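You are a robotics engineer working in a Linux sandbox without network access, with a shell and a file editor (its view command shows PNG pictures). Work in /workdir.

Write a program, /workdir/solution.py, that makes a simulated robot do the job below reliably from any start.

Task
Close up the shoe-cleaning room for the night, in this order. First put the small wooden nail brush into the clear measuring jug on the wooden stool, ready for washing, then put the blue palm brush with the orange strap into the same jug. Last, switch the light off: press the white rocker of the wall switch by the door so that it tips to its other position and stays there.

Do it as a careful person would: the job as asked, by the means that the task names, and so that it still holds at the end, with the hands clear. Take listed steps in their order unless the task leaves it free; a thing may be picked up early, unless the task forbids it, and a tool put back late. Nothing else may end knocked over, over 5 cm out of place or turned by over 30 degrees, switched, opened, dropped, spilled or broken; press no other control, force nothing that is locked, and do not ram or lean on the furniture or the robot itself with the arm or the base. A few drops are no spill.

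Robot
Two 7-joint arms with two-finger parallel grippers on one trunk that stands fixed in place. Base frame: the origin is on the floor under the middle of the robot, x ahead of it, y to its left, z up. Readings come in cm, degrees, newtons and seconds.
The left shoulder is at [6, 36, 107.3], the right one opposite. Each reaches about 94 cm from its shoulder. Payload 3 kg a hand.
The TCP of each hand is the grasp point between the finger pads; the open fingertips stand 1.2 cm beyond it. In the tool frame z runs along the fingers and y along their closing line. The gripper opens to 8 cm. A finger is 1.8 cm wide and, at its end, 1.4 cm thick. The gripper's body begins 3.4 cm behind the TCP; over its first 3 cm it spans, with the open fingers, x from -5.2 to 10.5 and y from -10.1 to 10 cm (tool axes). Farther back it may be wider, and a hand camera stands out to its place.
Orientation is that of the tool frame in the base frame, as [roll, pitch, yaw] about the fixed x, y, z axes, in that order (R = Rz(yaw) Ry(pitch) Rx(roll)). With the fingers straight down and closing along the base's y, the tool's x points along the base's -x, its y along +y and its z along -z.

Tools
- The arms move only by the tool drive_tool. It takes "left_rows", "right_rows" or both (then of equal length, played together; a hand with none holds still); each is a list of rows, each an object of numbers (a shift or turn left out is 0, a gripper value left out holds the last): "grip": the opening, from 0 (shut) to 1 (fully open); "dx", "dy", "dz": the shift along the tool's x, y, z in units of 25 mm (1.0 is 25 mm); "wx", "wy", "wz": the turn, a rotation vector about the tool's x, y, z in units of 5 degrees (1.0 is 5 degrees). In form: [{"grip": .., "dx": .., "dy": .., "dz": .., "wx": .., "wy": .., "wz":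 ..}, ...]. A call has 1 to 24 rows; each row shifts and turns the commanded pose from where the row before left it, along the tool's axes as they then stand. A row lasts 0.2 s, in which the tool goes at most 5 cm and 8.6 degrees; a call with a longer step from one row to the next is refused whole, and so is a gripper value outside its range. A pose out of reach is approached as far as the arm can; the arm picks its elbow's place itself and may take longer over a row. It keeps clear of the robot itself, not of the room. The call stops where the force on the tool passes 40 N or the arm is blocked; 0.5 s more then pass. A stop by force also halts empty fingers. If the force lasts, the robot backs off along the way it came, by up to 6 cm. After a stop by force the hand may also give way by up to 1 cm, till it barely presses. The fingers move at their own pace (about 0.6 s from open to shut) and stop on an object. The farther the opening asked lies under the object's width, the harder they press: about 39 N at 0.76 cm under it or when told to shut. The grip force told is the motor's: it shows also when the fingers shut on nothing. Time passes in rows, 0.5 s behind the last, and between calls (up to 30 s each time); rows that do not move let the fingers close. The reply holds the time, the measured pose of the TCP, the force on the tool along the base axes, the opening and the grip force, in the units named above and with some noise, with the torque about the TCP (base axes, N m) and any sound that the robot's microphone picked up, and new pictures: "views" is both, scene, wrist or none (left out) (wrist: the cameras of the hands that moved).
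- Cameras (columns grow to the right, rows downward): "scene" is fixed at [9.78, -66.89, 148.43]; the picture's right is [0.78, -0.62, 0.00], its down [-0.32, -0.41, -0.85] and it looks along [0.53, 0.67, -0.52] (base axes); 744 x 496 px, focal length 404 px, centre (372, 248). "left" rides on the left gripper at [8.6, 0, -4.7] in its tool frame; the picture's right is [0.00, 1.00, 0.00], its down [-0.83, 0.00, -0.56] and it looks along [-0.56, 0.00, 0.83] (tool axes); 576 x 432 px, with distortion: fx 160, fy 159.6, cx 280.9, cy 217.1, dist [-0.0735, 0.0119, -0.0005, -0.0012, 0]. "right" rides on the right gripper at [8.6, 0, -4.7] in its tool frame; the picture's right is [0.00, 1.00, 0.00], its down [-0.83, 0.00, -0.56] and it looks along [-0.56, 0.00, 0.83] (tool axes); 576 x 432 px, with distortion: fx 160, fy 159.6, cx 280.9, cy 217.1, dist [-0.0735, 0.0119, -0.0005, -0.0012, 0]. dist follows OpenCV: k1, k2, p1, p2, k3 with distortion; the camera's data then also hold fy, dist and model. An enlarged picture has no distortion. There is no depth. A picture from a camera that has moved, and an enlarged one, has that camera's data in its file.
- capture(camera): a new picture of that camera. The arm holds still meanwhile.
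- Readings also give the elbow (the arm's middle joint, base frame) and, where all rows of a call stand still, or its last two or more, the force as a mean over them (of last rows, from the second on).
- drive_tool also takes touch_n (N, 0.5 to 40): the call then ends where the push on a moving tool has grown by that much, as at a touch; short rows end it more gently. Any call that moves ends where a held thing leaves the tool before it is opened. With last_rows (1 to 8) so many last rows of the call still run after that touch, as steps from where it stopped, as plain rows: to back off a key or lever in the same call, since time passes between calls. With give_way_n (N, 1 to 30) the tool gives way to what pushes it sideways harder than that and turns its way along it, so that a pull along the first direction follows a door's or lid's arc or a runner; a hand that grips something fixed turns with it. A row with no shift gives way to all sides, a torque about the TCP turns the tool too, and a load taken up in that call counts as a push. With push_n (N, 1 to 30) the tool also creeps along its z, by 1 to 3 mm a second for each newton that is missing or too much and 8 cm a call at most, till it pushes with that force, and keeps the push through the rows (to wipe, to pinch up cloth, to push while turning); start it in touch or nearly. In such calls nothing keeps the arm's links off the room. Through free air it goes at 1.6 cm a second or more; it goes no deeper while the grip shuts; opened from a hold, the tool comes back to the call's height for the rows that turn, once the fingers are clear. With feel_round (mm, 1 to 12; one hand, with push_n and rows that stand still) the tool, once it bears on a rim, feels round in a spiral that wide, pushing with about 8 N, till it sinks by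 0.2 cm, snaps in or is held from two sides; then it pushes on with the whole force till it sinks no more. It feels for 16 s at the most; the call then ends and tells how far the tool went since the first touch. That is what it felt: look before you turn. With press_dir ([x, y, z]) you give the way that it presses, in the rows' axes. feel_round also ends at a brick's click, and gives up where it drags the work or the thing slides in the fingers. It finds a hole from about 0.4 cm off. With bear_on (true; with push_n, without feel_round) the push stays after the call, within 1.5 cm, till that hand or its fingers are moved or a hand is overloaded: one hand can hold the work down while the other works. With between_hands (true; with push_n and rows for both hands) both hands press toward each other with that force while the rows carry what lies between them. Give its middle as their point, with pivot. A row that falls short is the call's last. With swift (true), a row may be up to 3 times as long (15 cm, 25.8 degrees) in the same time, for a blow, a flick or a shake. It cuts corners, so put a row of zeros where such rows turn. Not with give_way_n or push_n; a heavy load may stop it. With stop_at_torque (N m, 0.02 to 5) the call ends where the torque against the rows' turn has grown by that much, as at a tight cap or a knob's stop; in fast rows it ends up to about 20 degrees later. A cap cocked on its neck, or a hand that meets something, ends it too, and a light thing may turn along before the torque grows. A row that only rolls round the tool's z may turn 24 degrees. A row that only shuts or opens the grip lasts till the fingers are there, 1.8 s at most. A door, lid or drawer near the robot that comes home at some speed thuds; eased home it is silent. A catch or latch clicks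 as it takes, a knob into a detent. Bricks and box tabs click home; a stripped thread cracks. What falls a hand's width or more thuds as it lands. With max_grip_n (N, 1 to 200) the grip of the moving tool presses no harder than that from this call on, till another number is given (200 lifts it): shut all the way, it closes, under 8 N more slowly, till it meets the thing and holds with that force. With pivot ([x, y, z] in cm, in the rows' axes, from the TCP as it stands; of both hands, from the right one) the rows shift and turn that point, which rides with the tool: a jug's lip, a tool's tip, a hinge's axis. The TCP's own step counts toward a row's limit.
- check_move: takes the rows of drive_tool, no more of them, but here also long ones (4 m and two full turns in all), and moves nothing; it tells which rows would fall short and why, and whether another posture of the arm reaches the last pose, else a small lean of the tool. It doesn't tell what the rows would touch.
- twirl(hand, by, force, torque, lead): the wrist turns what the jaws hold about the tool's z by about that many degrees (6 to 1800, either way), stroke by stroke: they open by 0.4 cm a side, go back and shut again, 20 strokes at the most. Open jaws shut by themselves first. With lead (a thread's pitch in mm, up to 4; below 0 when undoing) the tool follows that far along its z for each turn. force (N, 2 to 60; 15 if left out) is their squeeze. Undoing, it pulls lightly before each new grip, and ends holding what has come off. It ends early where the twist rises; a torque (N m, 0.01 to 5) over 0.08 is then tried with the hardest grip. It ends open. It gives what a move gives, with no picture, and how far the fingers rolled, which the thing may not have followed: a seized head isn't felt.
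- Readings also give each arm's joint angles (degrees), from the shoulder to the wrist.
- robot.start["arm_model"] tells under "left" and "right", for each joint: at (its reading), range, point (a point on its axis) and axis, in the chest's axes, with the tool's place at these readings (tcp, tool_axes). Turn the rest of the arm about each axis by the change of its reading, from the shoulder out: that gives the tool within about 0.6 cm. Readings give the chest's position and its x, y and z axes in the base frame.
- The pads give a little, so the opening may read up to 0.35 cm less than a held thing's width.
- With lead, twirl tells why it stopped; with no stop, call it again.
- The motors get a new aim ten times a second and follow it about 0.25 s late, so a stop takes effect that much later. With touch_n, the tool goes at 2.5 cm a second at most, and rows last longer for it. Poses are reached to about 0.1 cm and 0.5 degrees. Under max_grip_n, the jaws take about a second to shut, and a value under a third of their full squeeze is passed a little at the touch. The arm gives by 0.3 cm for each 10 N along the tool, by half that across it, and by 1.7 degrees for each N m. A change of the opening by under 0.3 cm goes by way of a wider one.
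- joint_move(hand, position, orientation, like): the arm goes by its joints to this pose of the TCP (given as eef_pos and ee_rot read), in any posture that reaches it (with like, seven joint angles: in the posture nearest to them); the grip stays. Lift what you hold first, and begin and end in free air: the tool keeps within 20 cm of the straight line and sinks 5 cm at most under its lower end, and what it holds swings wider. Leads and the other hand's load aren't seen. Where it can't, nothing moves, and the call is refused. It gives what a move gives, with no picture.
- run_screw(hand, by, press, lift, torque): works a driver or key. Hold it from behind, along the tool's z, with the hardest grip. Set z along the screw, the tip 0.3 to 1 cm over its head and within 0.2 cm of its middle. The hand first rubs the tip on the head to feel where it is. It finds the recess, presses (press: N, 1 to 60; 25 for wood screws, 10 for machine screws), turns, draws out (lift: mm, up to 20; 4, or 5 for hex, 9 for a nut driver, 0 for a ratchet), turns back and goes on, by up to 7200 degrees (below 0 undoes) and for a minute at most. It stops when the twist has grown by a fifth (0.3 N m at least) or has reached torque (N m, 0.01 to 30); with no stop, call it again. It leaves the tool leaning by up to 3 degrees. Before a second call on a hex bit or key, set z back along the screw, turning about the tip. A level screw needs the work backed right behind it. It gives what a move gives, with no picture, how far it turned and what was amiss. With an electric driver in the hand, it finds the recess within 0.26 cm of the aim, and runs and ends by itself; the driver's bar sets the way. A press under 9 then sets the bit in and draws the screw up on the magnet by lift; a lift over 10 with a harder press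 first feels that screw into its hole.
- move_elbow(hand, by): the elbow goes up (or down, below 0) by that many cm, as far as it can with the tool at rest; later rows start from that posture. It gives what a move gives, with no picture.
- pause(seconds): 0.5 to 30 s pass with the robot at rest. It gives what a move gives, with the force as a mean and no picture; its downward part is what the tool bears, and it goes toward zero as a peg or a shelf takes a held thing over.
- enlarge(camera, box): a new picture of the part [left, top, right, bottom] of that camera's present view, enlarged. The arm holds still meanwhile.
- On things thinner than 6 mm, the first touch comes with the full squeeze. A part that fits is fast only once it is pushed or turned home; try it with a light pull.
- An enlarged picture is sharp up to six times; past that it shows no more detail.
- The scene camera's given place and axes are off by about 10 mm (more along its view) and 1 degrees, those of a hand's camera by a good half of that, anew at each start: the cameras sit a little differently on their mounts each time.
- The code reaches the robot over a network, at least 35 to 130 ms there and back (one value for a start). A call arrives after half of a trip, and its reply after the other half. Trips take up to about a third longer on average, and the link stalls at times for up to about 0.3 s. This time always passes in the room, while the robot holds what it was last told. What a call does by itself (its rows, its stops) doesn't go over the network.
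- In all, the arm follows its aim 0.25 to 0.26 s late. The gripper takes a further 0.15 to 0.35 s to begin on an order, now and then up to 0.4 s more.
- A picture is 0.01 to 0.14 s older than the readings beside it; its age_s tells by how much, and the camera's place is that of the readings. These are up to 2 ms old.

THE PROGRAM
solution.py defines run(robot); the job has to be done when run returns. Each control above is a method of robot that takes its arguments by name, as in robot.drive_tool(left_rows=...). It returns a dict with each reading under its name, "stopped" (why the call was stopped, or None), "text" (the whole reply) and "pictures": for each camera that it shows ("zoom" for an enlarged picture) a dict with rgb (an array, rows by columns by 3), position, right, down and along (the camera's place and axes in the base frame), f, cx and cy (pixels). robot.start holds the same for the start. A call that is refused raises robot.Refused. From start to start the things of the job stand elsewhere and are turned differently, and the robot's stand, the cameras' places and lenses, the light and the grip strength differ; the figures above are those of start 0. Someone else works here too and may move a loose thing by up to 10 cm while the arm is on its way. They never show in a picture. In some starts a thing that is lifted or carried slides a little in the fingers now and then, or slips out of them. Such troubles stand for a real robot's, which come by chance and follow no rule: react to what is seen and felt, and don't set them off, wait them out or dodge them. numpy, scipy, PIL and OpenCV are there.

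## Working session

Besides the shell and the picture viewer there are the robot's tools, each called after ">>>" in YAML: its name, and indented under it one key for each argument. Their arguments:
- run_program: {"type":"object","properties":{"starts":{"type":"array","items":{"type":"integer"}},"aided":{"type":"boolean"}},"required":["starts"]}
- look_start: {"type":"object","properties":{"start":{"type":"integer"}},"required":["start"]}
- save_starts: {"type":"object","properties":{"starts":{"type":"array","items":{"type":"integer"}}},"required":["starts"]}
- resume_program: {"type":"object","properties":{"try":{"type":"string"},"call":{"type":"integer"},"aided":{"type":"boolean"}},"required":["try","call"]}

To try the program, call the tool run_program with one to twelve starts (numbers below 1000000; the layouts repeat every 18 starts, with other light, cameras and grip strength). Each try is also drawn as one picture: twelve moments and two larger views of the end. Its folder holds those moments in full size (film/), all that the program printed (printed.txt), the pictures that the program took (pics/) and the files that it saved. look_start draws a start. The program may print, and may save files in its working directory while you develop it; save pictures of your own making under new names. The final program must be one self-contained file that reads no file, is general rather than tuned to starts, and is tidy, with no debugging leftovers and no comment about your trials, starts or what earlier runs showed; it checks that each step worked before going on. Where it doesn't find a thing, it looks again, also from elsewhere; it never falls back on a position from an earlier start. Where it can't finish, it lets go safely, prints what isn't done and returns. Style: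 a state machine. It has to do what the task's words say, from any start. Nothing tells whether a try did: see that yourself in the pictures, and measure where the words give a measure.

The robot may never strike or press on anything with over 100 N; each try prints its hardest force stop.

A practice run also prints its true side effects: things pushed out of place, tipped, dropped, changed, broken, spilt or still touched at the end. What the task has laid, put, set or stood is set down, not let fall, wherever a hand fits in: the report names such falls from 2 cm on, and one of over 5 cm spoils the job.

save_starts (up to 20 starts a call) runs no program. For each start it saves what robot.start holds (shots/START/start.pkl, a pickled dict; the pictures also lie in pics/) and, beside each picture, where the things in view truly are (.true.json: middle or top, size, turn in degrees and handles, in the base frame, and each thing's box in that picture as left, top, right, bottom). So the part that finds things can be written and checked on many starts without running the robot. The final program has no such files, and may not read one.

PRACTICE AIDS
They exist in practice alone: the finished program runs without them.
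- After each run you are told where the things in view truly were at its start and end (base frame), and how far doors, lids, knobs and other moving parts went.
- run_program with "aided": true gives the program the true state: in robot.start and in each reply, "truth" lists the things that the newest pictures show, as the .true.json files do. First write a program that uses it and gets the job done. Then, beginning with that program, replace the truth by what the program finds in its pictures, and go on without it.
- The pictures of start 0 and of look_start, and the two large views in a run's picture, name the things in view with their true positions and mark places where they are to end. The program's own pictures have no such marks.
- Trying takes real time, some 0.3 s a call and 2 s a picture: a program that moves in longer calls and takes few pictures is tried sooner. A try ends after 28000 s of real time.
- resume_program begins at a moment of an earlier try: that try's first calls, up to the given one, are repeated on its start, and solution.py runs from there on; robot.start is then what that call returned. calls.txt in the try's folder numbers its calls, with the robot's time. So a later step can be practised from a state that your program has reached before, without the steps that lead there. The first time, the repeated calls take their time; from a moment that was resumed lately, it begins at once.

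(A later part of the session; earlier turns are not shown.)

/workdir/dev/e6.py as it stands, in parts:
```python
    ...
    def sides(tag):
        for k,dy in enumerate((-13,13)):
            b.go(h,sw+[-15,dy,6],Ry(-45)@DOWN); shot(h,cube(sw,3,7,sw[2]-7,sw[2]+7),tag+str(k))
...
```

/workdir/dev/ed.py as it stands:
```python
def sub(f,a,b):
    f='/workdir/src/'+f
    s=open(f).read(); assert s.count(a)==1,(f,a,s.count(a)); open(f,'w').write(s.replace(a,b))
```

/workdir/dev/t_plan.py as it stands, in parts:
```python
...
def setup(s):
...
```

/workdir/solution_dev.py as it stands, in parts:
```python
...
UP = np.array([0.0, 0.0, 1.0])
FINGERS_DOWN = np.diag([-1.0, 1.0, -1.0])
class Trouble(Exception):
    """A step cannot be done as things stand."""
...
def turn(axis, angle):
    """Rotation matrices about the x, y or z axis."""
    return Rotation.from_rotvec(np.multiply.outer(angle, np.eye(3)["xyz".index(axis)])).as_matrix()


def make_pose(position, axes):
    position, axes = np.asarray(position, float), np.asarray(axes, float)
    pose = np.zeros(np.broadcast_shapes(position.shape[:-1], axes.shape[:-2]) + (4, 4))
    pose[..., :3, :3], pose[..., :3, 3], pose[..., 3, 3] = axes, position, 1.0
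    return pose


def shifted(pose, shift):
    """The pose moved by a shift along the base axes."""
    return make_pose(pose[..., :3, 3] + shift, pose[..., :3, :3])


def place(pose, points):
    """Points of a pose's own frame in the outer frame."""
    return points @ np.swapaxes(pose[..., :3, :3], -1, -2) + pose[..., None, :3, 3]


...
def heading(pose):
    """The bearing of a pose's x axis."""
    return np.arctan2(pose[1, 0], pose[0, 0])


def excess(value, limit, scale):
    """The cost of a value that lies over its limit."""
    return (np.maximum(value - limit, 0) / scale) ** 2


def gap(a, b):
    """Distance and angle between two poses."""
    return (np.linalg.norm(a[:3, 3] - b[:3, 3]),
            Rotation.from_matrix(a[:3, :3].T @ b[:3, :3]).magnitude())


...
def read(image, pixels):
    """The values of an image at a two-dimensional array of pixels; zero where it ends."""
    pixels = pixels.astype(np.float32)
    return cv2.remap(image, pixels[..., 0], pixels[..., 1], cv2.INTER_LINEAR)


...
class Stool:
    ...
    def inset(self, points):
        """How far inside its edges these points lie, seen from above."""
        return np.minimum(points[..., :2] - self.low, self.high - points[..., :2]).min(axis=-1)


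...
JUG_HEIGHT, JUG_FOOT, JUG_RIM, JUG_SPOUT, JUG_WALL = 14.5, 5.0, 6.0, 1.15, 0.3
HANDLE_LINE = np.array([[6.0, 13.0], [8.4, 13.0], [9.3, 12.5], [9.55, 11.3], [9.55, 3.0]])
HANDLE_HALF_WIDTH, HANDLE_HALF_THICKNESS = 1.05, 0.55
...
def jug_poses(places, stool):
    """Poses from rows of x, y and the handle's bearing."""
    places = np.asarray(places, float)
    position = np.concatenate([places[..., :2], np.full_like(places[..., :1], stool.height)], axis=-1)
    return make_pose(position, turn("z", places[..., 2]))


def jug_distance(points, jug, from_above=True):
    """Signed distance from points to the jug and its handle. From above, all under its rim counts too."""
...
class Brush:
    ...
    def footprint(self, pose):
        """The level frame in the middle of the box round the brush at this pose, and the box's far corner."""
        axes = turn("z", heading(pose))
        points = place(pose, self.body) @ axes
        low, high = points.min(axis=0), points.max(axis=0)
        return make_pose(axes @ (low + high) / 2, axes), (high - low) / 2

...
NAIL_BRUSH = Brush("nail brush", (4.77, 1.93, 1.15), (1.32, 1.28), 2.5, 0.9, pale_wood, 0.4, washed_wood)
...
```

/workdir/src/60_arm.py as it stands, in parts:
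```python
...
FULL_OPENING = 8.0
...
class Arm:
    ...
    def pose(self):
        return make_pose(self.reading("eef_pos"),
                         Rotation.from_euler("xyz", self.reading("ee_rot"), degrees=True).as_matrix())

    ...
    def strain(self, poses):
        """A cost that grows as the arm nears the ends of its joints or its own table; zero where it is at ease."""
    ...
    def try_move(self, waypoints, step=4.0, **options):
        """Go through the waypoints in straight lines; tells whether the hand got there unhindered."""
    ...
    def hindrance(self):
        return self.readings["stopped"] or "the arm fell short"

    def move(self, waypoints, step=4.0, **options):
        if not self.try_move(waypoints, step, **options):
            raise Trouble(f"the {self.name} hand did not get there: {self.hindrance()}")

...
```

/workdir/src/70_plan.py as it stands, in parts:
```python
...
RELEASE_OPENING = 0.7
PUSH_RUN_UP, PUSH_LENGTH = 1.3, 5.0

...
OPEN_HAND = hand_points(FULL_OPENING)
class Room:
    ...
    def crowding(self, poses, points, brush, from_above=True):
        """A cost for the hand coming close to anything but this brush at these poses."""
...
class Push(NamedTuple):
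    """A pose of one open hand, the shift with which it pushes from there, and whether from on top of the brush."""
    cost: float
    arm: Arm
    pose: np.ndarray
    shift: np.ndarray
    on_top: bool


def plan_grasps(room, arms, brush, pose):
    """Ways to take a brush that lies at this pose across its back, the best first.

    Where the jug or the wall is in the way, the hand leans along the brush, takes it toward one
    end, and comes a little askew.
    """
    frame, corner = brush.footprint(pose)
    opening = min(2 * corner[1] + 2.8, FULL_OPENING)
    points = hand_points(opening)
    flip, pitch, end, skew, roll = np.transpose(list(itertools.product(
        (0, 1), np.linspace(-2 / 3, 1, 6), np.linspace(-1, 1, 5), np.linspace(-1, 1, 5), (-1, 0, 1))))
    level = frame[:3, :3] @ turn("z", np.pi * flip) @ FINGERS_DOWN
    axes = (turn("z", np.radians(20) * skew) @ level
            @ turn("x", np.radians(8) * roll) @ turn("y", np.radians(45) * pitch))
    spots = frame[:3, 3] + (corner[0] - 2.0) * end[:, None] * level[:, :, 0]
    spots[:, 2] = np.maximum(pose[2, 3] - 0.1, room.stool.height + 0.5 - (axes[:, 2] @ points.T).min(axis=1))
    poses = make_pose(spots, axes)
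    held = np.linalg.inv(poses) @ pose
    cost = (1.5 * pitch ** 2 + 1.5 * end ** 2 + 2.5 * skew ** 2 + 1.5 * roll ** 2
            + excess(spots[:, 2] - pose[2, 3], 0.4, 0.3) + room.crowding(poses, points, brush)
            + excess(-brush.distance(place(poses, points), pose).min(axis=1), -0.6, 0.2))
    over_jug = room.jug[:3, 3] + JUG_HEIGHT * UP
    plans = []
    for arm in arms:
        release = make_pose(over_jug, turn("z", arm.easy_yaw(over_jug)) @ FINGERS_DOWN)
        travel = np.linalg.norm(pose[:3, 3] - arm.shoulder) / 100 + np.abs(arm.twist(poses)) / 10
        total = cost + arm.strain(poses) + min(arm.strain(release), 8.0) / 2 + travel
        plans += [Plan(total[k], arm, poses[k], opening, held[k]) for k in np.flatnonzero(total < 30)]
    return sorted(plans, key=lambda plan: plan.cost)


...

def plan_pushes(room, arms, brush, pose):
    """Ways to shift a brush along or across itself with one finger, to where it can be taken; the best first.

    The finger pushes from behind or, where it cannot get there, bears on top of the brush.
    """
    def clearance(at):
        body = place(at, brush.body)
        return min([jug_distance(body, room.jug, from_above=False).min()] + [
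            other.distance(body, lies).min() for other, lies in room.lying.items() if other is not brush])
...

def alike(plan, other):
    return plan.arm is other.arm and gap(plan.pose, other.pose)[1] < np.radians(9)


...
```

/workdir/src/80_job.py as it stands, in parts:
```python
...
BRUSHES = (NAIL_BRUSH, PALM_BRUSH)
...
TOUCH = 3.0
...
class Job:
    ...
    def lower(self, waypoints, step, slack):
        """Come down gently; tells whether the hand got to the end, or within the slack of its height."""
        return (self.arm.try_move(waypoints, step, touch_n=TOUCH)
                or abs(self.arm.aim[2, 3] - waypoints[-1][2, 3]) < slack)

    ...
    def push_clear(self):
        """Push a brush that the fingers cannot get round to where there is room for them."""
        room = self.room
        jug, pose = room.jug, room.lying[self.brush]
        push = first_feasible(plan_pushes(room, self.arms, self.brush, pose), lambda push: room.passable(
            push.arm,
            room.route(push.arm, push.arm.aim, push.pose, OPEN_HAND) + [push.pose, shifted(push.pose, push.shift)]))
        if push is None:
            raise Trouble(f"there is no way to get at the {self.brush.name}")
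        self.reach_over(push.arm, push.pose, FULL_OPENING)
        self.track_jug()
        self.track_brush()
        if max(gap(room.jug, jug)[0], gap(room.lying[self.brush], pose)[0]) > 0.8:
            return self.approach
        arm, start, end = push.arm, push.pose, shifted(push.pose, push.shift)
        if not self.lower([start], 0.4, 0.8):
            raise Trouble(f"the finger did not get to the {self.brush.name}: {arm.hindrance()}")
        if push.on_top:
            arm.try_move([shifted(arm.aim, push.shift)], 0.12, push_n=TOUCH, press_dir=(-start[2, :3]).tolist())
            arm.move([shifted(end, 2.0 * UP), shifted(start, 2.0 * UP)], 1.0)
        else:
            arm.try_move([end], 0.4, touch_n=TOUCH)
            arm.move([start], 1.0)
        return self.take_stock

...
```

```bash
cd /workdir; cat src/40_brush.py; cat dev/t_push2.py; cat dev/x_drop.py
```

```text
# ---------------------------------------------------------------- the brushes
# A brush's frame lies in the middle of its coloured back: x along it, z away from the bristles.

OUTLINE_SIDES = 36
# How far a brush may be shifted along and turned about three axes from where it is expected.
UNMOVED = np.array([0.12, 0.12, 0.12, 0.02, 0.02, 0.02])
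LYING_FLAT = np.array([4.0, 4.0, 0.1, 0.02, 0.02, 3.0])
PROPPED_UP = np.array([4.0, 4.0, 1.0, 0.3, 0.3, 3.0])
BETWEEN_FINGERS = np.array([0.7, 0.15, 0.4, 0.08, 0.25, 0.12])
CHANGE_DOUBT = 6.0


class Brush:
    """The make of a brush: a rounded back of one colour, with bristles under it."""

    def __init__(self, name, half, roundness, below, above, mask, fringe, washed_mask):
        self.name = name
        self.half, self.below = np.array(half), below
        self.roundness = roundness
        self.mask, self.fringe = mask, fringe  # its pixels in a view, and by how many they fall short of its edge
        self.washed_mask = washed_mask  # its pixels where it is seen through the jug's wall
        # The ways it can lie: roll, height of the back, freedom and doubt.
        self.upturned = (np.pi, above, LYING_FLAT, 4.0)
        self.rests = ((0.0, below, LYING_FLAT, 0.0), self.upturned,
                      (np.pi / 2, half[1], LYING_FLAT, 3.0), (0.0, below + 1.0, PROPPED_UP, 20.0))
        bearing = np.linspace(0, 2 * np.pi, 24, endpoint=False)
        circle = np.column_stack([np.cos(bearing), np.sin(bearing)])
        plan = self.half[:2] * np.sign(circle) * np.abs(circle) ** (2 - 2 / roundness[0])
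        self.body = np.vstack([np.insert(size * plan, 2, z, axis=1)
                               for size, z in ((0.9, above), (1.0, 0.0), (0.92, -below))])

    def support(self, directions):
        """How far the back reaches in these directions of its own frame."""
        plan, side = self.roundness
        x, y, z = np.moveaxis(np.abs(directions) * self.half + 1e-9, -1, 0)
        return ((x ** plan + y ** plan) ** (side / plan) + z ** side) ** (1 / side)

    def footprint(self, pose):
        """The level frame in the middle of the box round the brush at this pose, and the box's far corner."""
        axes = turn("z", heading(pose))
        points = place(pose, self.body) @ axes
        low, high = points.min(axis=0), points.max(axis=0)
        return make_pose(axes @ (low + high) / 2, axes), (high - low) / 2

    def distance(self, points, pose):
        """Signed distance from points to the box round the brush and all under it."""
        frame, corner = self.footprint(pose)
        return box_distance(place(np.linalg.inv(frame), points), (*-corner[:2], -100.0), corner)


def opened(mask, radius):
    return cv2.morphologyEx(mask.astype(np.uint8), cv2.MORPH_OPEN, disc(radius))


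def pale_wood(view):
    """Yellower than the stool without being redder, as shade on the stool is, and not dim beside its like."""
    red, yellow = view.hues()
    vivid = cv2.dilate(((red > 0.3) | (red < -0.4)).astype(np.uint8), disc(3)) > 0
    wood = opened((yellow - 1.5 * np.maximum(red, 0) > 0.11) & (red > -0.13) & ~vivid, 2)
    strength = wood * yellow * cv2.GaussianBlur(view.rgb[..., 1].astype(np.float32), (0, 0), 0.8)
    strongest = cv2.dilate(cv2.GaussianBlur(strength, (0, 0), 2), np.ones((41, 41), np.uint8))
    return opened(strength > 0.45 * strongest + 1e-3, 2)


def washed_wood(view):
    red, yellow = view.hues()
    return ((yellow - 0.7 * red > 0.07) & (red > -0.16) & (red < 0.06)).astype(np.uint8)


def blue_plastic(view):
    red, yellow = view.hues()
    return opened((yellow < -0.38) & (red < -0.3), 1)


def washed_blue(view):
    _, yellow = view.hues()
    return (yellow < -0.235).astype(np.uint8)


def bare_stool(view):
    red, yellow = view.hues()
    return ((np.abs(red) < 0.05) & (np.abs(yellow) < 0.07)).astype(np.uint8)


NAIL_BRUSH = Brush("nail brush", (4.77, 1.93, 1.15), (1.32, 1.28), 2.5, 0.9, pale_wood, 0.4, washed_wood)
PALM_BRUSH = Brush("palm brush", (4.13, 2.53, 1.3), (1.42, 1.65), 1.76, 1.1, blue_plastic, 1.0, washed_blue)


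def outline_planes(brush, view, mask, centre):
    """Planes through the camera that touch the brush's outline near a point.

    Each row holds a normal, an offset and how far off the plane may be.
    """
    pose = view.pose()
    depth = (centre - pose[:3, 3]) @ pose[:3, 2]
    if depth < 3.0:
        return np.zeros((0, 5))
    pixel, scale = view.project(centre), view.focal[0] / depth
    reach = view.project(centre + (brush.half[0] + 3.0) * unit(corners((-1, -1, -1), (1, 1, 1))))
    radius = np.linalg.norm(reach - pixel, axis=1).max()
    found = []
    for blob in blobs(mask):
        points = cv2.findNonZero(blob.astype(np.uint8))[:, 0]
        if len(points) < 0.4 * scale ** 2:
            break
        if np.linalg.norm(points - pixel, axis=1).min() < brush.half[0] * scale:
            found.append(points[np.linalg.norm(points - pixel, axis=1) < radius])
    if not found:
        return np.zeros((0, 5))
    hull = cv2.convexHull(np.vstack(found))[:, 0].astype(float)
    bearing = np.linspace(0, 2 * np.pi, OUTLINE_SIDES, endpoint=False)
    outward = np.column_stack([np.cos(bearing), np.sin(bearing)])
    touch = hull[(hull @ outward.T).argmax(axis=0)]
    normals = np.column_stack([outward * view.focal, -np.sum(outward * (touch - view.centre), axis=1) - brush.fringe])
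    normals = unit(normals[view.inside(touch, 3)]) @ pose[:3, :3].T
    return np.column_stack([normals, normals @ pose[:3, 3], np.full(len(normals), 0.08 + 0.0015 * depth)])


def overhang(brush, pose, planes):
    """How far a brush at this pose sticks out through each plane, against what is allowed."""
    reach = planes[:, :3] @ pose[:3, 3] + brush.support(planes[:, :3] @ pose[:3, :3])
    return (reach - planes[:, 3]) / planes[:, 4]


class Guess(NamedTuple):
    """A pose that a brush may have, how far it may be off along and about three axes, and how unlikely it is."""
    pose: np.ndarray
    freedom: np.ndarray
    doubt: float


def fit_brush(brush, views, masks, guesses, axes=np.eye(3), unclear=np.zeros(3)):
    """The pose near one of the guesses that fits the outlines best, and the share of one outline that it fits.

    The outlines are left out where they face the unclear direction, and where the bristles hide them.
    """
    def moved(guess, change):
        return make_pose(guess.pose[:3, 3] + axes @ change[:3],
                         Rotation.from_rotvec(axes @ change[3:]).as_matrix() @ guess.pose[:3, :3])

    def solve(guess, change, patience):
        def residuals(change):
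            misses = overhang(brush, moved(guess, change), planes)
            limit = patience * np.where(misses > 0, 1.2, 3.0)  # what sticks out may merely be hidden
            return np.append(misses / np.hypot(1, misses / limit), change / guess.freedom)

        fit = least_squares(residuals, change, x_scale=[1, 1, 1, 0.3, 0.3, 0.3], ftol=1e-4, max_nfev=30)
        return fit.cost + guess.doubt, guess, fit.x

    best = guesses[0].pose
    bristles = -best[:3, 2]
    hidden = [bristles @ unit(view.pose()[:3, 3] - best[:3, 3]) > 0.2 for view in views]
    fits = fresh = [(0.0, guess, np.zeros(6)) for guess in guesses]
    for patience in (3.0, 1.0):
        outlines = [outline_planes(brush, view, mask, best[:3, 3]) for view, mask in zip(views, masks)]
        outlines = [planes[planes[:, :3] @ bristles < 0.1] if partly else planes
                    for planes, partly in zip(outlines, hidden)]
        planes = np.vstack(outlines)
        planes = planes[planes[:, :3] @ unclear < 0.35]
        if len(planes) < OUTLINE_SIDES / 3:
            return best, 0.0
        fits = sorted((solve(guess, change, patience) for _, guess, change in fits), key=lambda fit: fit[0])
        best = moved(*fits[0][1:])
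        if DEBUG: LAST[:] = [(f[0] - f[1].doubt, f[1], moved(*f[1:])) for f in fits]
        fits = fits[:5] + fresh[:2]
    return best, max(np.sum(np.abs(overhang(brush, best, planes)) < 2) / (0.6 if partly else 1.0)
                     for planes, partly in zip(outlines, hidden)) / OUTLINE_SIDES


def seen_through(brush, views, pose, level=0.0):
    """The largest share of a layer of a brush at this pose in whose place one of the views shows the bare stool."""
    core = place(pose, level_grid(-0.75 * brush.half, 0.76 * brush.half, level, 0.25))
    return max(read(bare_stool(view), view.project(core)).mean() for view in views)


def with_bristles(brush, views, pose):
    """The pose; for a brush on its side, turned so that its bristles lie where they hide the stool."""
    if abs(pose[2, 2]) > 0.5:
        return pose
    if DEBUG: LOG.append(('side', [round(seen_through(brush, views, way, -0.8 * brush.below), 2) for way in (pose, pose @ make_pose((0, 0, 0), turn("y", np.pi)))]))
    return min(pose, pose @ make_pose((0, 0, 0), turn("y", np.pi)),
               key=lambda way: seen_through(brush, views, way, -0.8 * brush.below))


def find_brush(brush, views, stool, rise=0.0, upturned=False):
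    """The pose of the brush as it lies on the stool, or on something that much higher; or None."""
    masks = [brush.mask(view) for view in views]
    grid = level_grid(stool.low - 3, stool.high + 3, stool.height + rise + 2.0, 0.5)
    votes = sum(cv2.blur(read(mask.astype(np.float32), view.project(grid)), (11, 11))
                for view, mask in zip(views, masks)) * (stool.inset(grid) > 0)
    for _ in range(3):
        if votes.max() < (0.15 if upturned else 0.55):
            break
        spot = grid[np.unravel_index(votes.argmax(), votes.shape)]
        guesses = [Guess(make_pose(spot + (height - 2.0) * UP, turn("z", yaw) @ turn("x", roll)), freedom, doubt)
                   for roll, height, freedom, doubt in ([brush.upturned] if upturned else brush.rests)
                   for yaw in np.radians([0, 60, 120])]
        pose, share = fit_brush(brush, views, masks, guesses)
        if DEBUG: LOG.append(('find', brush.name, rise, round(votes.max(), 2), round(share, 2), pose[:3, 3].round(1), pose[2, 2].round(2), round(seen_through(brush, views, pose), 2)))
        if (share > 0.7 and (votes.max() > 1.3 or seen_through(brush, views, pose) < 0.2)
                and stool.inset(pose[:3, 3]) > -1.0 and -1.5 < pose[2, 3] - spot[2] < 4.0):
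            return with_bristles(brush, views, pose)
        votes[np.linalg.norm(grid - spot, axis=-1) < 6.0] = 0.0
    return None


def refind_brush(brush, views, last):
    """The pose of a brush that lies where it was last seen or close to it, or None."""
    guesses = [Guess(last, UNMOVED, 0.0), Guess(last, LYING_FLAT, CHANGE_DOUBT)]
    pose, share = fit_brush(brush, views, [brush.mask(view) for view in views], guesses)
    if DEBUG: LOG.append(('refind', brush.name, round(share, 2), np.round(gap(pose, last), 2)))
    return pose if share > 0.5 and gap(pose, last)[0] < 1.0 else None


def find_held_brush(brush, views, tool, held):
    """The pose in the tool's frame of a brush that may have slid between the fingers, or None."""
    guesses = [Guess(tool @ held, UNMOVED, 0.0)] + [
        Guess(tool @ make_pose((0, 0, 0), turn("y", swing)) @ held, BETWEEN_FINGERS, CHANGE_DOUBT + 3 * abs(swing))
        for swing in (0.0, -0.7, 0.7)]
    pose, share = fit_brush(brush, views, [brush.mask(view) for view in views], guesses, tool[:3, :3], -tool[:3, 2])
    if DEBUG: LOG.append(('held', brush.name, round(share, 2), np.round(gap(pose, tool @ held), 2)))
    return np.linalg.inv(tool) @ pose if share > 0.4 and gap(pose, tool)[0] < brush.half[0] + 1.0 else None


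def shows_in_jug(brush, views, jug):
    """The cubic centimetres of the jug's inside at which two views show the brush's colour.

    One of the two must show it against the jug's own bottom, so that nothing behind the jug counts.
    """
    inside = np.concatenate([level_grid((-5, -5), (5.1, 5.1), height, 0.5) for height in np.arange(1.5, 13, 0.5)])
    hollow = np.hypot(inside[..., 0], inside[..., 1]) < jug_radius(inside[..., 2]) - 0.7
    votes, over_bottom = 0, False
    for view in views:
        pixels = view.project(place(jug, inside))
        shown = hollow & (read(brush.washed_mask(view), pixels) > 0)
        behind = view.on_plane(pixels, jug[2, 3])
        votes += shown
        over_bottom |= shown & (np.linalg.norm(behind - jug[:3, 3], axis=-1) < JUG_FOOT + 1.0)
    if DEBUG: LOG.append(('injug', brush.name, int((votes >= 2).sum() / 8), int(((votes >= 2) & over_bottom).sum() / 8)))
    return np.sum((votes >= 2) & over_bottom) / 8


import sys,time; sys.path.insert(0,'dev')
from t_plan import *
rng=np.random.default_rng(int(sys.argv[1])); N=int(sys.argv[2]); res=[]
while len(res)<N:
    room,arms=setup(18+int(rng.integers(18)))
    S=room.stool
    c=rng.uniform(S.low+8,S.high-7); a=rng.uniform(-3.14,3.14)
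    room.jug=jug_poses([*c,a],S); b=BRUSHES[rng.integers(2)]
    bear=rng.uniform(-3.14,3.14); u=np.array([np.cos(bear),np.sin(bear),0]); g=rng.uniform(0,2.5); ang=rng.uniform(70,110)
    for r in np.arange(5,30,.1):
        P=make_pose(room.jug[:3,3]+r*u+b.rests[0][1]*UP,turn('z',bear+np.radians(ang)))
        if jug_distance(place(P,b.body),room.jug,False).min()>g: break
    if S.inset(P[:3,3])<2.5: continue
    room.lying={b:P}
    if plan_grasps(room,arms,b,P): res.append('grasp'); continue
    t=time.time(); p=plan_pushes(room,arms,b,P); t=time.time()-t
    side=[q for q in p if not q.on_top]; top=[q for q in p if q.on_top]
    res.append('push' if side else 'drag' if top else 'none')
    print(res[-1],b.name[:4],'jug',c.round(),'brush',P[:2,3].round(),'wall',round(room.switch[0]),'push',round(side[0].cost) if side else '-','drag',round(top[0].cost) if top else '-',f'{t:.1f}s')
print({k:res.count(k) for k in set(res)})


def HOOK(job, now, note, robot):
    carry = job.carry; done = set()
    rng = np.random.default_rng(int(abs(robot.start['left_eef_pos'][0]) * 100) + SEED)
    def dropper():
        if job.brush in done: return carry
        done.add(job.brush); room, arm = job.room, job.arm
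        for _ in range(300):
            r, roll, pitch, low = SPEC(rng)
            b = rng.uniform(0, 6.28); u = np.array([np.cos(b), np.sin(b), 0])
            if abs((b - heading(room.jug) + np.pi) % (2 * np.pi) - np.pi) < 1.2 and r < 14: continue
            P = make_pose(room.jug[:3, 3] + r * u + 17.5 * UP, turn('z', b + np.pi / 2 + np.pi * rng.integers(2) + rng.normal(0, .1)) @ turn('x', roll) @ turn('y', pitch))
            T = P @ np.linalg.inv(job.held)
            if room.stool.inset(P[:3, 3]) < 10 or arm.strain(T) > 3 or room.fixed_clearance(T, OPEN_HAND) < 4: continue
            if any(np.linalg.norm((p - P)[:2, 3]) < 10 for p in room.lying.values()): continue
            if arm.can_follow(room.route(arm, arm.aim, T, job.bulk(arm)) + [T]): break
        else:
            return carry
        note('EXP drop', job.brush.name, P[:3, 3], r, roll, pitch)
        job.travel(arm, T)
        if low: arm.try_move([T], 0.4, touch_n=2)
        job.let_go(); arm.drive([{}] * 4)
        return job.take_stock
    job.carry = lambda: dropper()
    job.carry.__name__ = 'carry'
    job.carry = dropper
    def carry2():
        return carry() if job.brush in done else dropper()
    job.carry = carry2
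```

```bash
cd /workdir; mkdir -p dev/src_v4; cp src/*.py dev/src_v4/; cat dev/t_plan.py; cat dev/ed.py; cat src/20_stool.py | head -60
```

```text
import sys,time; sys.path.insert(0,'dev')
from lib import *; from data import *
import pickle,glob,json
np.set_printoptions(precision=1,suppress=True,linewidth=220)
class R: pass
def setup(s):
    d=load(s); r=R(); r.start=d['start']; arms=[Arm(r,h) for h in HANDS]
    room=Room(); room.stool=calibrated(s)["stool"]; room.stool.height=50.; T=d['T']
    room.switch=np.array(T['light switch rocker']['pivot'])
    j=T['measuring jug']; a=np.radians(j['yaw'])
    room.jug=jug_poses([j['centre'][0]-1.5*np.cos(a),j['centre'][1]-1.5*np.sin(a),a],room.stool)
    for b,n in ((NAIL_BRUSH,'nail brush'),(PALM_BRUSH,'blue palm brush')):
        room.lying[b]=make_pose([*T[n]['centre'][:2],50+b.rests[0][1]],turn('z',np.radians(T[n]['yaw'])))
    return room,arms
def describe(room,p,b):
    pts=hand_points(p.opening); P=p.pose; fr,_=b.footprint(room.lying[b])
    loc=np.linalg.inv(fr)@P
    return f"{p.arm.name[0]} cost {p.cost:.1f} off {loc[:3,3]} tilt {np.degrees(np.arccos(-P[2,2])):.0f} skew {np.degrees(np.arcsin(loc[0,1])):.0f} roll {np.degrees(np.arcsin(loc[2,1])):.0f} twist {np.degrees(p.arm.twist(P)):.0f} strain {p.arm.strain(P):.1f} jug {jug_distance(place(P,pts),room.jug).min():.1f} wall {room.fixed_clearance(P,pts):.1f}"
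if __name__=='__main__':
  for s in range(18,36):
    room,arms=setup(s)
    for b in (NAIL_BRUSH,PALM_BRUSH):
        t=time.time(); g=plan_grasps(room,arms,b,room.lying[b]); t=time.time()-t
        if not g: print(s-18,b.name,'NONE'); continue
        p=g[0]; t1=time.time(); r=plan_releases(room,p.arm,b,p.held,2*b.half[1]-.2,p.pose); t1=time.time()-t1
        q=r[0]; loc=np.linalg.inv(room.jug)@q.pose; load_=place(loc@p.held,b.body)
        print(s-18,b.name[:4],describe(room,p,b),f'| rel {q.cost:.1f} z {loc[2,3]:.1f} low {load_[:,2].min():.1f} tilt {np.degrees(np.arccos(-loc[2,2])):.0f} cl {mouth_distance(load_).min():.2f} {mouth_distance(place(loc,hand_points(q.opening))).min():.2f} st {p.arm.strain(q.pose):.1f} t {t:.1f} {t1:.1f}')
        del room.lying[b]
def sub(f,a,b):
    f='/workdir/src/'+f
    s=open(f).read(); assert s.count(a)==1,(f,a,s.count(a)); open(f,'w').write(s.replace(a,b))
# ---------------------------------------------------------------- the stool and the cameras' mounts

STOOL_HEIGHT = 50.0
ARMS_REACH = ((10.0, -70.0), (100.0, 70.0))
TEXTURE_STEP = 0.1


class Stool:
    """The top of the stool: a level rectangle."""

    def __init__(self, low, high, height):
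        self.low, self.high, self.height = np.array(low), np.array(high), height
        self.middle = np.append((self.low + self.high) / 2, height)

    def corners(self, rise=0.0, margin=0.0):
        return corners([*(self.low - margin), self.height], [*(self.high + margin), self.height + rise])

    def inset(self, points):
        """How far inside its edges these points lie, seen from above."""
        return np.minimum(points[..., :2] - self.low, self.high - points[..., :2]).min(axis=-1)


def find_stool(views, height):
    """The rectangle of a level plane that is mostly redder than the room, from every view."""
    step = 0.5
    grid = level_grid(*ARMS_REACH, height, step)
    wood = np.all([chroma(view.sample(grid))[0] > np.median(chroma(view.rgb)[0]) + 0.11 for view in views], axis=0)
    cover = cv2.blur(wood.astype(np.float32), (71, 71), borderType=cv2.BORDER_CONSTANT)
    seed = np.unravel_index(cover.argmax(), cover.shape)
    spans = [(max(0, k - 20), k + 20) for k in seed]
    for axis in (0, 1, 0, 1, 0):
        filled = np.moveaxis(wood, axis, 0)[:, slice(*spans[1 - axis])].mean(axis=1)
        gain = np.append(0.0, np.cumsum(filled - 0.5))
        spans[axis] = (gain[:seed[axis] + 1].argmin(), seed[axis] + gain[seed[axis]:].argmax())
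    low, high = ARMS_REACH[0] + step * (np.transpose(spans) - 0.5)
    return Stool(low, high, height) if np.all(high - low > 30) else None


def measure_tint(view, stool):
    grid = level_grid(stool.low + 3, stool.high - 3, stool.height, 0.25)
    red, yellow = chroma(view.sample(grid))
    seen = view.inside(view.project(grid), 2)
    if seen.any():
        wood = seen & (red > np.percentile(red[seen], 85) - 0.06)
        view.camera.tint = np.array([np.median(red[wood]), np.median(yellow[wood])])


def wood_texture(view, grid):
    """The grain and flecks of the stool's top as seen from straight above, and where it is seen."""
    rgb = view.sample(grid)
    grey = np.log(rgb[..., :2].astype(np.float32).mean(axis=-1) + 4.0)
    detail = cv2.GaussianBlur(grey, (0, 0), 1.2) - cv2.GaussianBlur(grey, (0, 0), 6.0)
    red, yellow = view.hues(rgb, 2.0)
    seen = (np.abs(red) < 0.06) & (np.abs(yellow) < 0.09) & view.inside(view.project(grid))
    seen = cv2.morphologyEx(seen.astype(np.uint8), cv2.MORPH_CLOSE, disc(8))
    return np.clip(detail, -0.2, 0.2), cv2.erode(seen, disc(14))


def peak_offset(before, at, after):
    return 0.5 * (before - after) / min(before - 2 * at + after, -1e-6)
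```

```bash
cd /workdir/dev; cat > /tmp/e1.py <<'EOF'
from ed import sub
import re
s=open('/workdir/src/70_plan.py').read()
a=s.index('def plan_pushes'); b=s.index('def alike')
new='''def foresee_push(room, brush, pose, line):
    """The poses that a brush takes as a fingertip goes along a line, and how far other things push it aside."""
    frame, corner = brush.footprint(pose)
    lying, core, spread = np.linalg.inv(frame) @ pose, corner[:2] - 1.0, np.sum(corner[:2] ** 2) / 3
    posts = [(room.jug[:3, 3], JUG_FOOT), (place(room.jug, HANDLE_LINE[-1:, :1] * (1, 0, 0))[0], HANDLE_HALF_WIDTH)]
    posts += [(lies[:3, 3], other.half[1]) for other, lies in room.lying.items() if other is not brush]
    poses, rubbing = [], 0.0
    for tip in line:
        for post, (spot, radius) in enumerate([(tip, FINGERTIP), *posts]):
            local = (spot - frame[:3, 3]) @ frame[:3, :2]
            touch = np.clip(local, -core, core)
            distance = np.linalg.norm(touch - local)
            if 0 < distance < radius + 1.0:
                way = (touch - local) / distance
                lever = touch[0] * way[1] - touch[1] * way[0]
                give = (radius + 1.0 - distance) / (1 + lever ** 2 / spread)
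                frame = frame @ make_pose((*give * way, 0.0), turn("z", give * lever / spread))
                rubbing += give * (post > 0)
        poses.append(frame @ lying)
    return poses, rubbing


def push_lines(brush, pose):
    """Lines that begin just clear of a brush and run through its middle or its ends, from all sides."""
    frame, corner = brush.footprint(pose)
    for bearing, aside in itertools.product(np.radians(range(0, 360, 30)), (-0.7, 0.0, 0.7)):
        way, across = turn("z", bearing).T[:2]
        spots = place(frame, aside * (corner @ np.abs(across)) * across - np.outer(np.arange(0, 10, 0.1), way))
        start = spots[np.argmax(brush.distance(spots, pose) > FINGERTIP + PUSH_RUN_UP)]
        yield np.linspace(start, start + PUSH_LENGTH * frame[:3, :3] @ way, 31)


def plan_pushes(room, arms, brush, pose):
    """Ways to push a brush with one finger toward where it can be taken, the best first."""
    yaw, pitch, side = np.transpose(list(itertools.product(range(0, 360, 15), range(-30, 46, 15), (-1, 1))))
    axes = turn("z", np.radians(yaw)) @ FINGERS_DOWN @ turn("y", np.radians(pitch))
    tips = np.column_stack([-0.6 * np.sign(pitch), side * (FULL_OPENING / 2 + 0.7), np.full(len(side), 1.0)])
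    tips = np.einsum("kij,kj->ki", axes, tips)
    lowest = (axes[:, 2] @ OPEN_HAND.T).min(axis=1)
    pushes = []
    for line in push_lines(brush, pose):
        lies, rubbing = foresee_push(room, brush, pose, line)
        end, shift = lies[-1], line[-1] - line[0]
        if rubbing > 4.0 or room.stool.inset(end[:3, 3]) < min(room.stool.inset(pose[:3, 3]) - 0.5, 6.0):
            continue
        spots = line[0] - tips
        spots[:, 2] = room.stool.height + 0.8 - lowest
        poses = make_pose(spots, axes)
        cost = (pitch / 30) ** 2 + excess(tips[:, 2] - lowest, 1.2, 0.1) + room.crowding(poses, OPEN_HAND, brush)
        poses, cost = poses[cost < 60], cost[cost < 60]
        for step, margin in ((0, 0.6), (15, -0.6), (30, -0.6)):
            moved = shifted(poses, line[step] - line[0])
            cost += excess(-brush.distance(place(moved, OPEN_HAND), lies[step]).min(axis=-1), -margin, 0.2)
            cost += room.crowding(moved, OPEN_HAND, brush, from_above=False) * (step > 0) / 2
        if np.any(cost < 60):
            bother = 5.0 * rubbing + 20.0 * np.log1p(plan_grasps(room, arms, brush, end, np.inf)[0].cost / 10)
            for arm in arms:
                total = cost + np.maximum(arm.strain(poses), arm.strain(shifted(poses, shift)))
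                pushes += [Push(total[k] + bother, arm, poses[k], shift, end) for k in np.flatnonzero(total < 60)]
    return sorted(pushes, key=lambda push: push.cost)


'''
open('/workdir/src/70_plan.py','w').write(s[:a]+new+s[b:])
sub('70_plan.py','PUSH_RUN_UP, PUSH_LENGTH = 1.3, 5.0','FINGERTIP, PUSH_RUN_UP, PUSH_LENGTH = 0.9, 1.1, 6.0')
sub('70_plan.py','''    """A pose of one open hand, the shift with which it pushes from there, and whether from on top of the brush."""''','''    """A pose of one open hand, the shift with which it pushes from there, and where that leaves the brush."""''')
sub('70_plan.py','    on_top: bool\n','    end: np.ndarray\n')
sub('70_plan.py','def plan_grasps(room, arms, brush, pose):','def plan_grasps(room, arms, brush, pose, limit=30.0):')
sub('70_plan.py','''    end, and comes a little askew.
''','''    end, and comes a little askew; the shutting fingers then turn the brush square to themselves.
''')
sub('70_plan.py','''    axes = (turn("z", np.radians(20) * skew) @ level
            @ turn("x", np.radians(8) * roll) @ turn("y", np.radians(45) * pitch))
''','''    askew = turn("z", np.radians(20) * skew)
    axes = askew @ level @ turn("x", np.radians(8) * roll) @ turn("y", np.radians(45) * pitch)
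''')
sub('70_plan.py','''    held = np.linalg.inv(poses) @ pose
''','''    gripped = make_pose(spots, askew) @ shifted(pose, -spots)
    held = np.linalg.inv(poses) @ gripped
    before, after = (jug_distance(place(at, brush.body), room.jug, False).min(axis=-1) for at in (pose, gripped))
''')
sub('70_plan.py','''            + excess(-brush.distance(place(poses, points), pose).min(axis=1), -0.6, 0.2))
    over_jug''','''            + excess(-brush.distance(place(poses, points), pose).min(axis=1), -0.6, 0.2)
            + excess(-after, -min(before, 0.3), 0.15))
    over_jug''')
sub('70_plan.py','for k in np.flatnonzero(total < 30)]','for k in np.flatnonzero(total < limit)]')
sub('80_job.py','''        arm, start, end = push.arm, push.pose, shifted(push.pose, push.shift)
        if not self.lower([start], 0.4, 0.8):
            raise Trouble(f"the finger did not get to the {self.brush.name}: {arm.hindrance()}")
        if push.on_top:
            arm.try_move([shifted(arm.aim, push.shift)], 0.12, push_n=TOUCH, press_dir=(-start[2, :3]).tolist())
            arm.move([shifted(end, 2.0 * UP), shifted(start, 2.0 * UP)], 1.0)
        else:
            arm.try_move([end], 0.4, touch_n=TOUCH)
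            arm.move([start], 1.0)
''','''        if not self.lower([push.pose], 0.4, 0.4):
            raise Trouble(f"the finger did not get to the {self.brush.name}: {push.arm.hindrance()}")
        push.arm.try_move([shifted(push.pose, push.shift)], 0.4, touch_n=TOUCH)
        push.arm.move([push.pose], 1.0)
''')
EOF
python /tmp/e1.py; cat lib.py | head -20
cat > t_push3.py <<'EOF'
import sys,time; sys.path.insert(0,'dev')
from t_plan import *
rng=np.random.default_rng(int(sys.argv[1])); N=int(sys.argv[2]); res=[]
def solve(room,arms,b,P):
    out=[]
    for k in range(5):
        room.lying={b:P}
        g=plan_grasps(room,arms,b,P)
        if g: return k,out+[f'grasp {g[0].cost:.0f}']
        t=time.time(); p=plan_pushes(room,arms,b,P); t=time.time()-t
        if not p: return 'none',out
        q=p[0]; out.append(f'push {q.cost:.0f} moved {gap(P,q.end)[0]:.1f}/{np.degrees(gap(P,q.end)[1]):.0f} {t:.0f}s'); P=q.end
    return 'loop',out
room,arms=setup(18+5); room.jug=jug_poses([58.87,1.38,np.radians(143)],room.stool)
print(solve(room,arms,NAIL_BRUSH,make_pose([50.5,-.13,51.95],turn('z',np.radians(104))@turn('x',-np.pi/2))),flush=True)
while len(res)<N:
    room,arms=setup(18+int(rng.integers(18)))
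    S=room.stool
    c=room.jug[:2,3]; b=BRUSHES[rng.integers(2)]
    bear=rng.uniform(-3.14,3.14); u=np.array([np.cos(bear),np.sin(bear),0]); g=rng.uniform(0,2.5); ang=rng.uniform(70,110)
    roll,h=b.rests[rng.choice([0,2])][:2]
    for r in np.arange(5,30,.1):
        P=make_pose(room.jug[:3,3]+r*u+h*UP,turn('z',bear+np.radians(ang)+np.pi*(len(res)%2))@turn('x',roll))
        if jug_distance(place(P,b.body),room.jug,False).min()>g: break
    if S.inset(P[:3,3])<2.5: continue
    k,out=solve(room,arms,b,P); res.append(k)
    if k!=0: print(k,b.name[:4],'jug',c.round(),'handle off',round(np.degrees((bear-heading(room.jug)+np.pi)%(2*np.pi)-np.pi)),'gap',round(g,1),'brush',P[:2,3].round(),'wall',round(room.switch[0]),out,flush=True)
print({k:res.count(k) for k in set(res)})
EOF
cd /workdir; export OMP_NUM_THREADS=1; (timeout 550 python dev/t_push3.py 1 40 > /tmp/p1.txt 2>&1 &) ; timeout 550 python dev/t_push3.py 2 40 > /tmp/p2.txt 2>&1; sleep 5; cat /tmp/p1.txt /tmp/p2.txt
```

```text
import glob
import os
DEBUG=True; LOG=[]; LAST=[]; VERBOSE=bool(os.environ.get("V"))
exec(compile(''.join(open(f).read() for f in sorted(glob.glob('/workdir/src/*.py'))),'/workdir/solution_dev.py','exec'))
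open('/workdir/solution_dev.py','w').write(''.join(open(f).read() for f in sorted(glob.glob('/workdir/src/*.py'))))
Traceback (most recent call last):
  File "/workdir/dev/t_push3.py", line 15, in <module>
    print(solve(room,arms,NAIL_BRUSH,make_pose([50.5,-.13,51.95],turn('z',np.radians(104))@turn('x',-np.pi/2))),flush=True)
          ~~~~~^^^^^^^^^^^^^^^^^^^^^^^^^^^^^^^^^^^^^^^^^^^^^^^^^^^^^^^^^^^^^^^^^^^^^^^^^^^^^^^^^^^^^^^^^^^^^^^^
  File "/workdir/dev/t_push3.py", line 12, in solve
    q=p[0]; out.append(f'push {q.cost:.0f} moved {gap(P,q.end)[0]:.1f}/{np.degrees(gap(P,q.end)[1]):.0f} {t:.0f}s'); P=q.end
                                                        ^^^^^
AttributeError: 'Push' object has no attribute 'end'
Traceback (most recent call last):
  File "/workdir/dev/t_push3.py", line 15, in <module>
    print(solve(room,arms,NAIL_BRUSH,make_pose([50.5,-.13,51.95],turn('z',np.radians(104))@turn('x',-np.pi/2))),flush=True)
          ~~~~~^^^^^^^^^^^^^^^^^^^^^^^^^^^^^^^^^^^^^^^^^^^^^^^^^^^^^^^^^^^^^^^^^^^^^^^^^^^^^^^^^^^^^^^^^^^^^^^^
  File "/workdir/dev/t_push3.py", line 12, in solve
    q=p[0]; out.append(f'push {q.cost:.0f} moved {gap(P,q.end)[0]:.1f}/{np.degrees(gap(P,q.end)[1]):.0f} {t:.0f}s'); P=q.end
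                                                        ^^^^^
AttributeError: 'Push' object has no attribute 'end'Traceback (most recent call last):
  File "/tmp/e1.py", line 1, in <module>
    from ed import sub
ModuleNotFoundError: No module named 'ed'
```

```bash
cd /workdir/dev; PYTHONPATH=. python /tmp/e1.py; cd /workdir; export OMP_NUM_THREADS=1; (timeout 550 python dev/t_push3.py 1 40 > /tmp/p1.txt 2>&1 &) ; timeout 550 python dev/t_push3.py 2 40 > /tmp/p2.txt 2>&1; sleep 5; cat /tmp/p1.txt /tmp/p2.txt
```

```text
(2, ['push 51 moved 4.8/8 10s', 'push 16 moved 2.3/41 13s', 'grasp 5'])
1 palm jug [63.  1.] handle off 73 gap 0.4 brush [55.  3.] wall 84 ['push 18 moved 2.7/30 14s', 'grasp 5']
1 nail jug [ 67. -15.] handle off 96 gap 1.3 brush [67. -6.] wall 79 ['push 16 moved 2.5/34 11s', 'grasp 8']
none nail jug [57. 12.] handle off 66 gap 0.3 brush [64. 10.] wall 74 []
1 nail jug [63.  1.] handle off 77 gap 1.8 brush [56.  3.] wall 84 ['push 11 moved 4.9/0 18s', 'grasp 5']
1 nail jug [64. -3.] handle off -171 gap 1.5 brush [63.  5.] wall 89 ['push 11 moved 1.9/41 19s', 'grasp 4']
1 palm jug [48.  1.] handle off -85 gap 0.7 brush [54.  6.] wall 84 ['push 19 moved 2.1/49 14s', 'grasp 6']
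1 palm jug [50. 21.] handle off -159 gap 1.9 brush [59. 22.] wall 84 ['push 11 moved 2.0/49 20s', 'grasp 5']
1 nail jug [57. 12.] handle off -174 gap 0.5 brush [55. 20.] wall 74 ['push 15 moved 2.3/41 13s', 'grasp 6']
none nail jug [35.  1.] handle off 137 gap 2.1 brush [27. -3.] wall 79 ['push 93 moved 1.6/17 4s']
1 nail jug [52. 18.] handle off 132 gap 0.0 brush [53. 11.] wall 84 ['push 28 moved 4.9/0 11s', 'grasp 6']
1 palm jug [56.  9.] handle off 110 gap 0.7 brush [52. 16.] wall 89 ['push 32 moved 4.8/0 14s', 'grasp 8']
none palm jug [48.  1.] handle off 49 gap 0.4 brush [40.  3.] wall 84 ['push 75 moved 2.0/3 8s']
1 nail jug [44.  9.] handle off 119 gap 2.2 brush [39. 18.] wall 74 ['push 8 moved 2.3/41 14s', 'grasp 3']
1 nail jug [56.  9.] handle off 86 gap 0.5 brush [55. 17.] wall 89 ['push 26 moved 4.9/0 14s', 'grasp 9']
1 palm jug [ 67. -15.] handle off -116 gap 0.9 brush [ 63. -22.] wall 79 ['push 32 moved 4.8/0 14s', 'grasp 17']
1 palm jug [56.  9.] handle off -153 gap 1.6 brush [48.  4.] wall 89 ['push 10 moved 4.8/0 17s', 'grasp 4']
none palm jug [ 68. -14.] handle off -151 gap 1.1 brush [73. -7.] wall 84 ['push 94 moved 1.3/12 4s']
1 nail jug [48.  1.] handle off -175 gap 1.4 brush [53. -7.] wall 84 ['push 10 moved 2.3/41 16s', 'grasp 4']
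1 palm jug [42.  1.] handle off -170 gap 0.6 brush [42. -7.] wall 74 ['push 17 moved 2.0/49 13s', 'grasp 9']
3 palm jug [56.  9.] handle off 60 gap 0.3 brush [58. 17.] wall 89 ['push 64 moved 4.8/6 9s', 'push 61 moved 0.8/14 11s', 'push 50 moved 2.3/46 8s', 'grasp 7']
none nail jug [ 67. -15.] handle off 64 gap 1.1 brush [72. -8.] wall 79 ['push 126 moved 1.0/13 3s']
1 palm jug [52. 18.] handle off 164 gap 1.1 brush [57. 12.] wall 84 ['push 21 moved 4.8/0 17s', 'grasp 8']
1 nail jug [64. -3.] handle off -18 gap 0.7 brush [ 61. -14.] wall 89 ['push 9 moved 1.9/41 22s', 'grasp 3']
1 palm jug [58.  1.] handle off 27 gap 1.9 brush [45.  3.] wall 79 ['push 9 moved 2.1/49 23s', 'grasp 4']
1 palm jug [44.  9.] handle off 36 gap 2.3 brush [54. 16.] wall 74 ['push 7 moved 2.7/30 17s', 'grasp 3']
1 palm jug [49. 15.] handle off -64 gap 0.5 brush [57. 14.] wall 84 ['push 30 moved 4.1/27 9s', 'grasp 6']
2 palm jug [70.  5.] handle off -161 gap 0.7 brush [68. 12.] wall 84 ['push 47 moved 4.8/0 9s', 'push 12 moved 2.0/49 15s', 'grasp 6']
1 palm jug [49. 15.] handle off 107 gap 1.0 brush [40. 17.] wall 84 ['push 21 moved 4.8/0 7s', 'grasp 7']
1 palm jug [48.  1.] handle off 107 gap 1.8 brush [42. -5.] wall 84 ['push 13 moved 2.0/49 19s', 'grasp 5']
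1 palm jug [74.  8.] handle off 23 gap 1.0 brush [68. 19.] wall 84 ['push 9 moved 4.1/27 20s', 'grasp 3']
4 palm jug [ 68. -14.] handle off -136 gap 1.3 brush [71. -6.] wall 84 ['push 76 moved 1.1/9 5s', 'push 109 moved 0.4/27 3s', 'push 89 moved 4.2/5 5s', 'push 17 moved 2.7/30 13s', 'grasp 6']
(2, ['push 51 moved 4.8/8 10s', 'push 16 moved 2.3/41 13s', 'grasp 5'])
1 nail jug [52. 18.] handle off 140 gap 2.0 brush [54.  9.] wall 84 ['push 8 moved 4.9/0 21s', 'grasp 3']
1 palm jug [50. 21.] handle off 85 gap 0.1 brush [48. 15.] wall 84 ['push 42 moved 4.8/0 10s', 'grasp 9']
1 palm jug [44.  9.] handle off 49 gap 2.4 brush [50. 17.] wall 74 ['push 18 moved 4.1/27 12s', 'grasp 6']
1 nail jug [35.  1.] handle off 175 gap 0.9 brush [32. -5.] wall 79 ['push 52 moved 1.9/41 10s', 'grasp 8']
2 palm jug [50. 21.] handle off 56 gap 0.3 brush [44. 16.] wall 84 ['push 48 moved 4.2/17 3s', 'push 8 moved 2.7/30 14s', 'grasp 4']
1 palm jug [50. 21.] handle off -129 gap 2.2 brush [59. 26.] wall 84 ['push 11 moved 2.7/30 11s', 'grasp 4']
1 nail jug [70.  5.] handle off -145 gap 1.2 brush [66. 13.] wall 84 ['push 20 moved 4.9/0 15s', 'grasp 15']
1 nail jug [48.  1.] handle off -110 gap 0.5 brush [55.  2.] wall 84 ['push 11 moved 1.9/41 15s', 'grasp 4']
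1 nail jug [74.  8.] handle off 70 gap 1.5 brush [65. 10.] wall 84 ['push 18 moved 4.9/0 19s', 'grasp 11']
1 nail jug [74.  8.] handle off 142 gap 0.5 brush [71.  1.] wall 84 ['push 36 moved 4.9/0 11s', 'grasp 7']
none palm jug [63.  1.] handle off -46 gap 1.3 brush [70.  7.] wall 84 ['push 81 moved 1.3/12 4s', 'push 112 moved 0.5/20 1s']
none palm jug [57. 12.] handle off 110 gap 1.5 brush [64. 16.] wall 74 ['push 91 moved 2.4/2 5s']
1 nail jug [58.  1.] handle off -25 gap 0.3 brush [53. 11.] wall 79 ['push 10 moved 4.9/0 18s', 'grasp 5']
1 palm jug [49. 15.] handle off -79 gap 0.8 brush [57. 12.] wall 84 ['push 21 moved 2.1/49 18s', 'grasp 7']
1 palm jug [51. -0.] handle off 89 gap 0.2 brush [50.  8.] wall 79 ['push 18 moved 4.8/0 12s', 'grasp 4']
1 nail jug [63.  1.] handle off 56 gap 2.2 brush [55.  7.] wall 84 ['push 19 moved 4.9/0 19s', 'grasp 12']
1 nail jug [56.  9.] handle off 161 gap 1.5 brush [47. 11.] wall 89 ['push 10 moved 2.5/34 18s', 'grasp 5']
1 nail jug [56.  9.] handle off -52 gap 1.1 brush [63.  3.] wall 89 ['push 21 moved 1.6/17 11s', 'grasp 9']
1 palm jug [52. 18.] handle off -130 gap 2.0 brush [60. 20.] wall 84 ['push 18 moved 2.0/49 15s', 'grasp 4']
1 nail jug [51. -0.] handle off 160 gap 0.1 brush [43.  1.] wall 79 ['push 15 moved 2.3/40 13s', 'grasp 6']
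1 palm jug [48.  1.] handle off -41 gap 0.5 brush [49.  9.] wall 84 ['push 40 moved 2.0/49 14s', 'grasp 6']
1 palm jug [58.  1.] handle off 38 gap 2.3 brush [46.  1.] wall 79 ['push 8 moved 4.1/27 25s', 'grasp 4']
1 nail jug [63.  1.] handle off -176 gap 1.2 brush [64. -7.] wall 84 ['push 13 moved 1.9/41 16s', 'grasp 5']
1 nail jug [64. -3.] handle off -111 gap 0.6 brush [57.  0.] wall 89 ['push 23 moved 4.9/0 13s', 'grasp 11']
1 nail jug [50. 21.] handle off -92 gap 0.2 brush [53. 27.] wall 84 ['push 34 moved 4.9/0 4s', 'grasp 23']
1 palm jug [50. 21.] handle off -94 gap 2.2 brush [54. 30.] wall 84 ['push 10 moved 2.1/49 14s', 'grasp 4']
1 nail jug [52. 18.] handle off 174 gap 1.4 brush [58. 13.] wall 84 ['push 12 moved 1.9/41 18s', 'grasp 7']
1 nail jug [44.  9.] handle off 171 gap 0.7 brush [35. 11.] wall 74 ['push 34 moved 4.9/0 13s', 'grasp 5']
1 nail jug [64. -3.] handle off 153 gap 1.2 brush [69.  6.] wall 89 ['push 30 moved 2.3/41 15s', 'grasp 8']
1 palm jug [56.  9.] handle off 127 gap 0.3 brush [50. 15.] wall 89 ['push 22 moved 4.8/0 12s', 'grasp 6']
1 palm jug [ 67. -15.] handle off 172 gap 0.0 brush [ 60. -13.] wall 79 ['push 49 moved 2.2/48 9s', 'grasp 13']
1 palm jug [44.  9.] handle off 148 gap 0.7 brush [37. 14.] wall 74 ['push 32 moved 2.7/30 13s', 'grasp 9']
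2 palm jug [56.  9.] handle off 77 gap 0.1 brush [56. 17.] wall 89 ['push 41 moved 4.8/0 12s', 'push 12 moved 2.7/30 19s', 'grasp 3']
```

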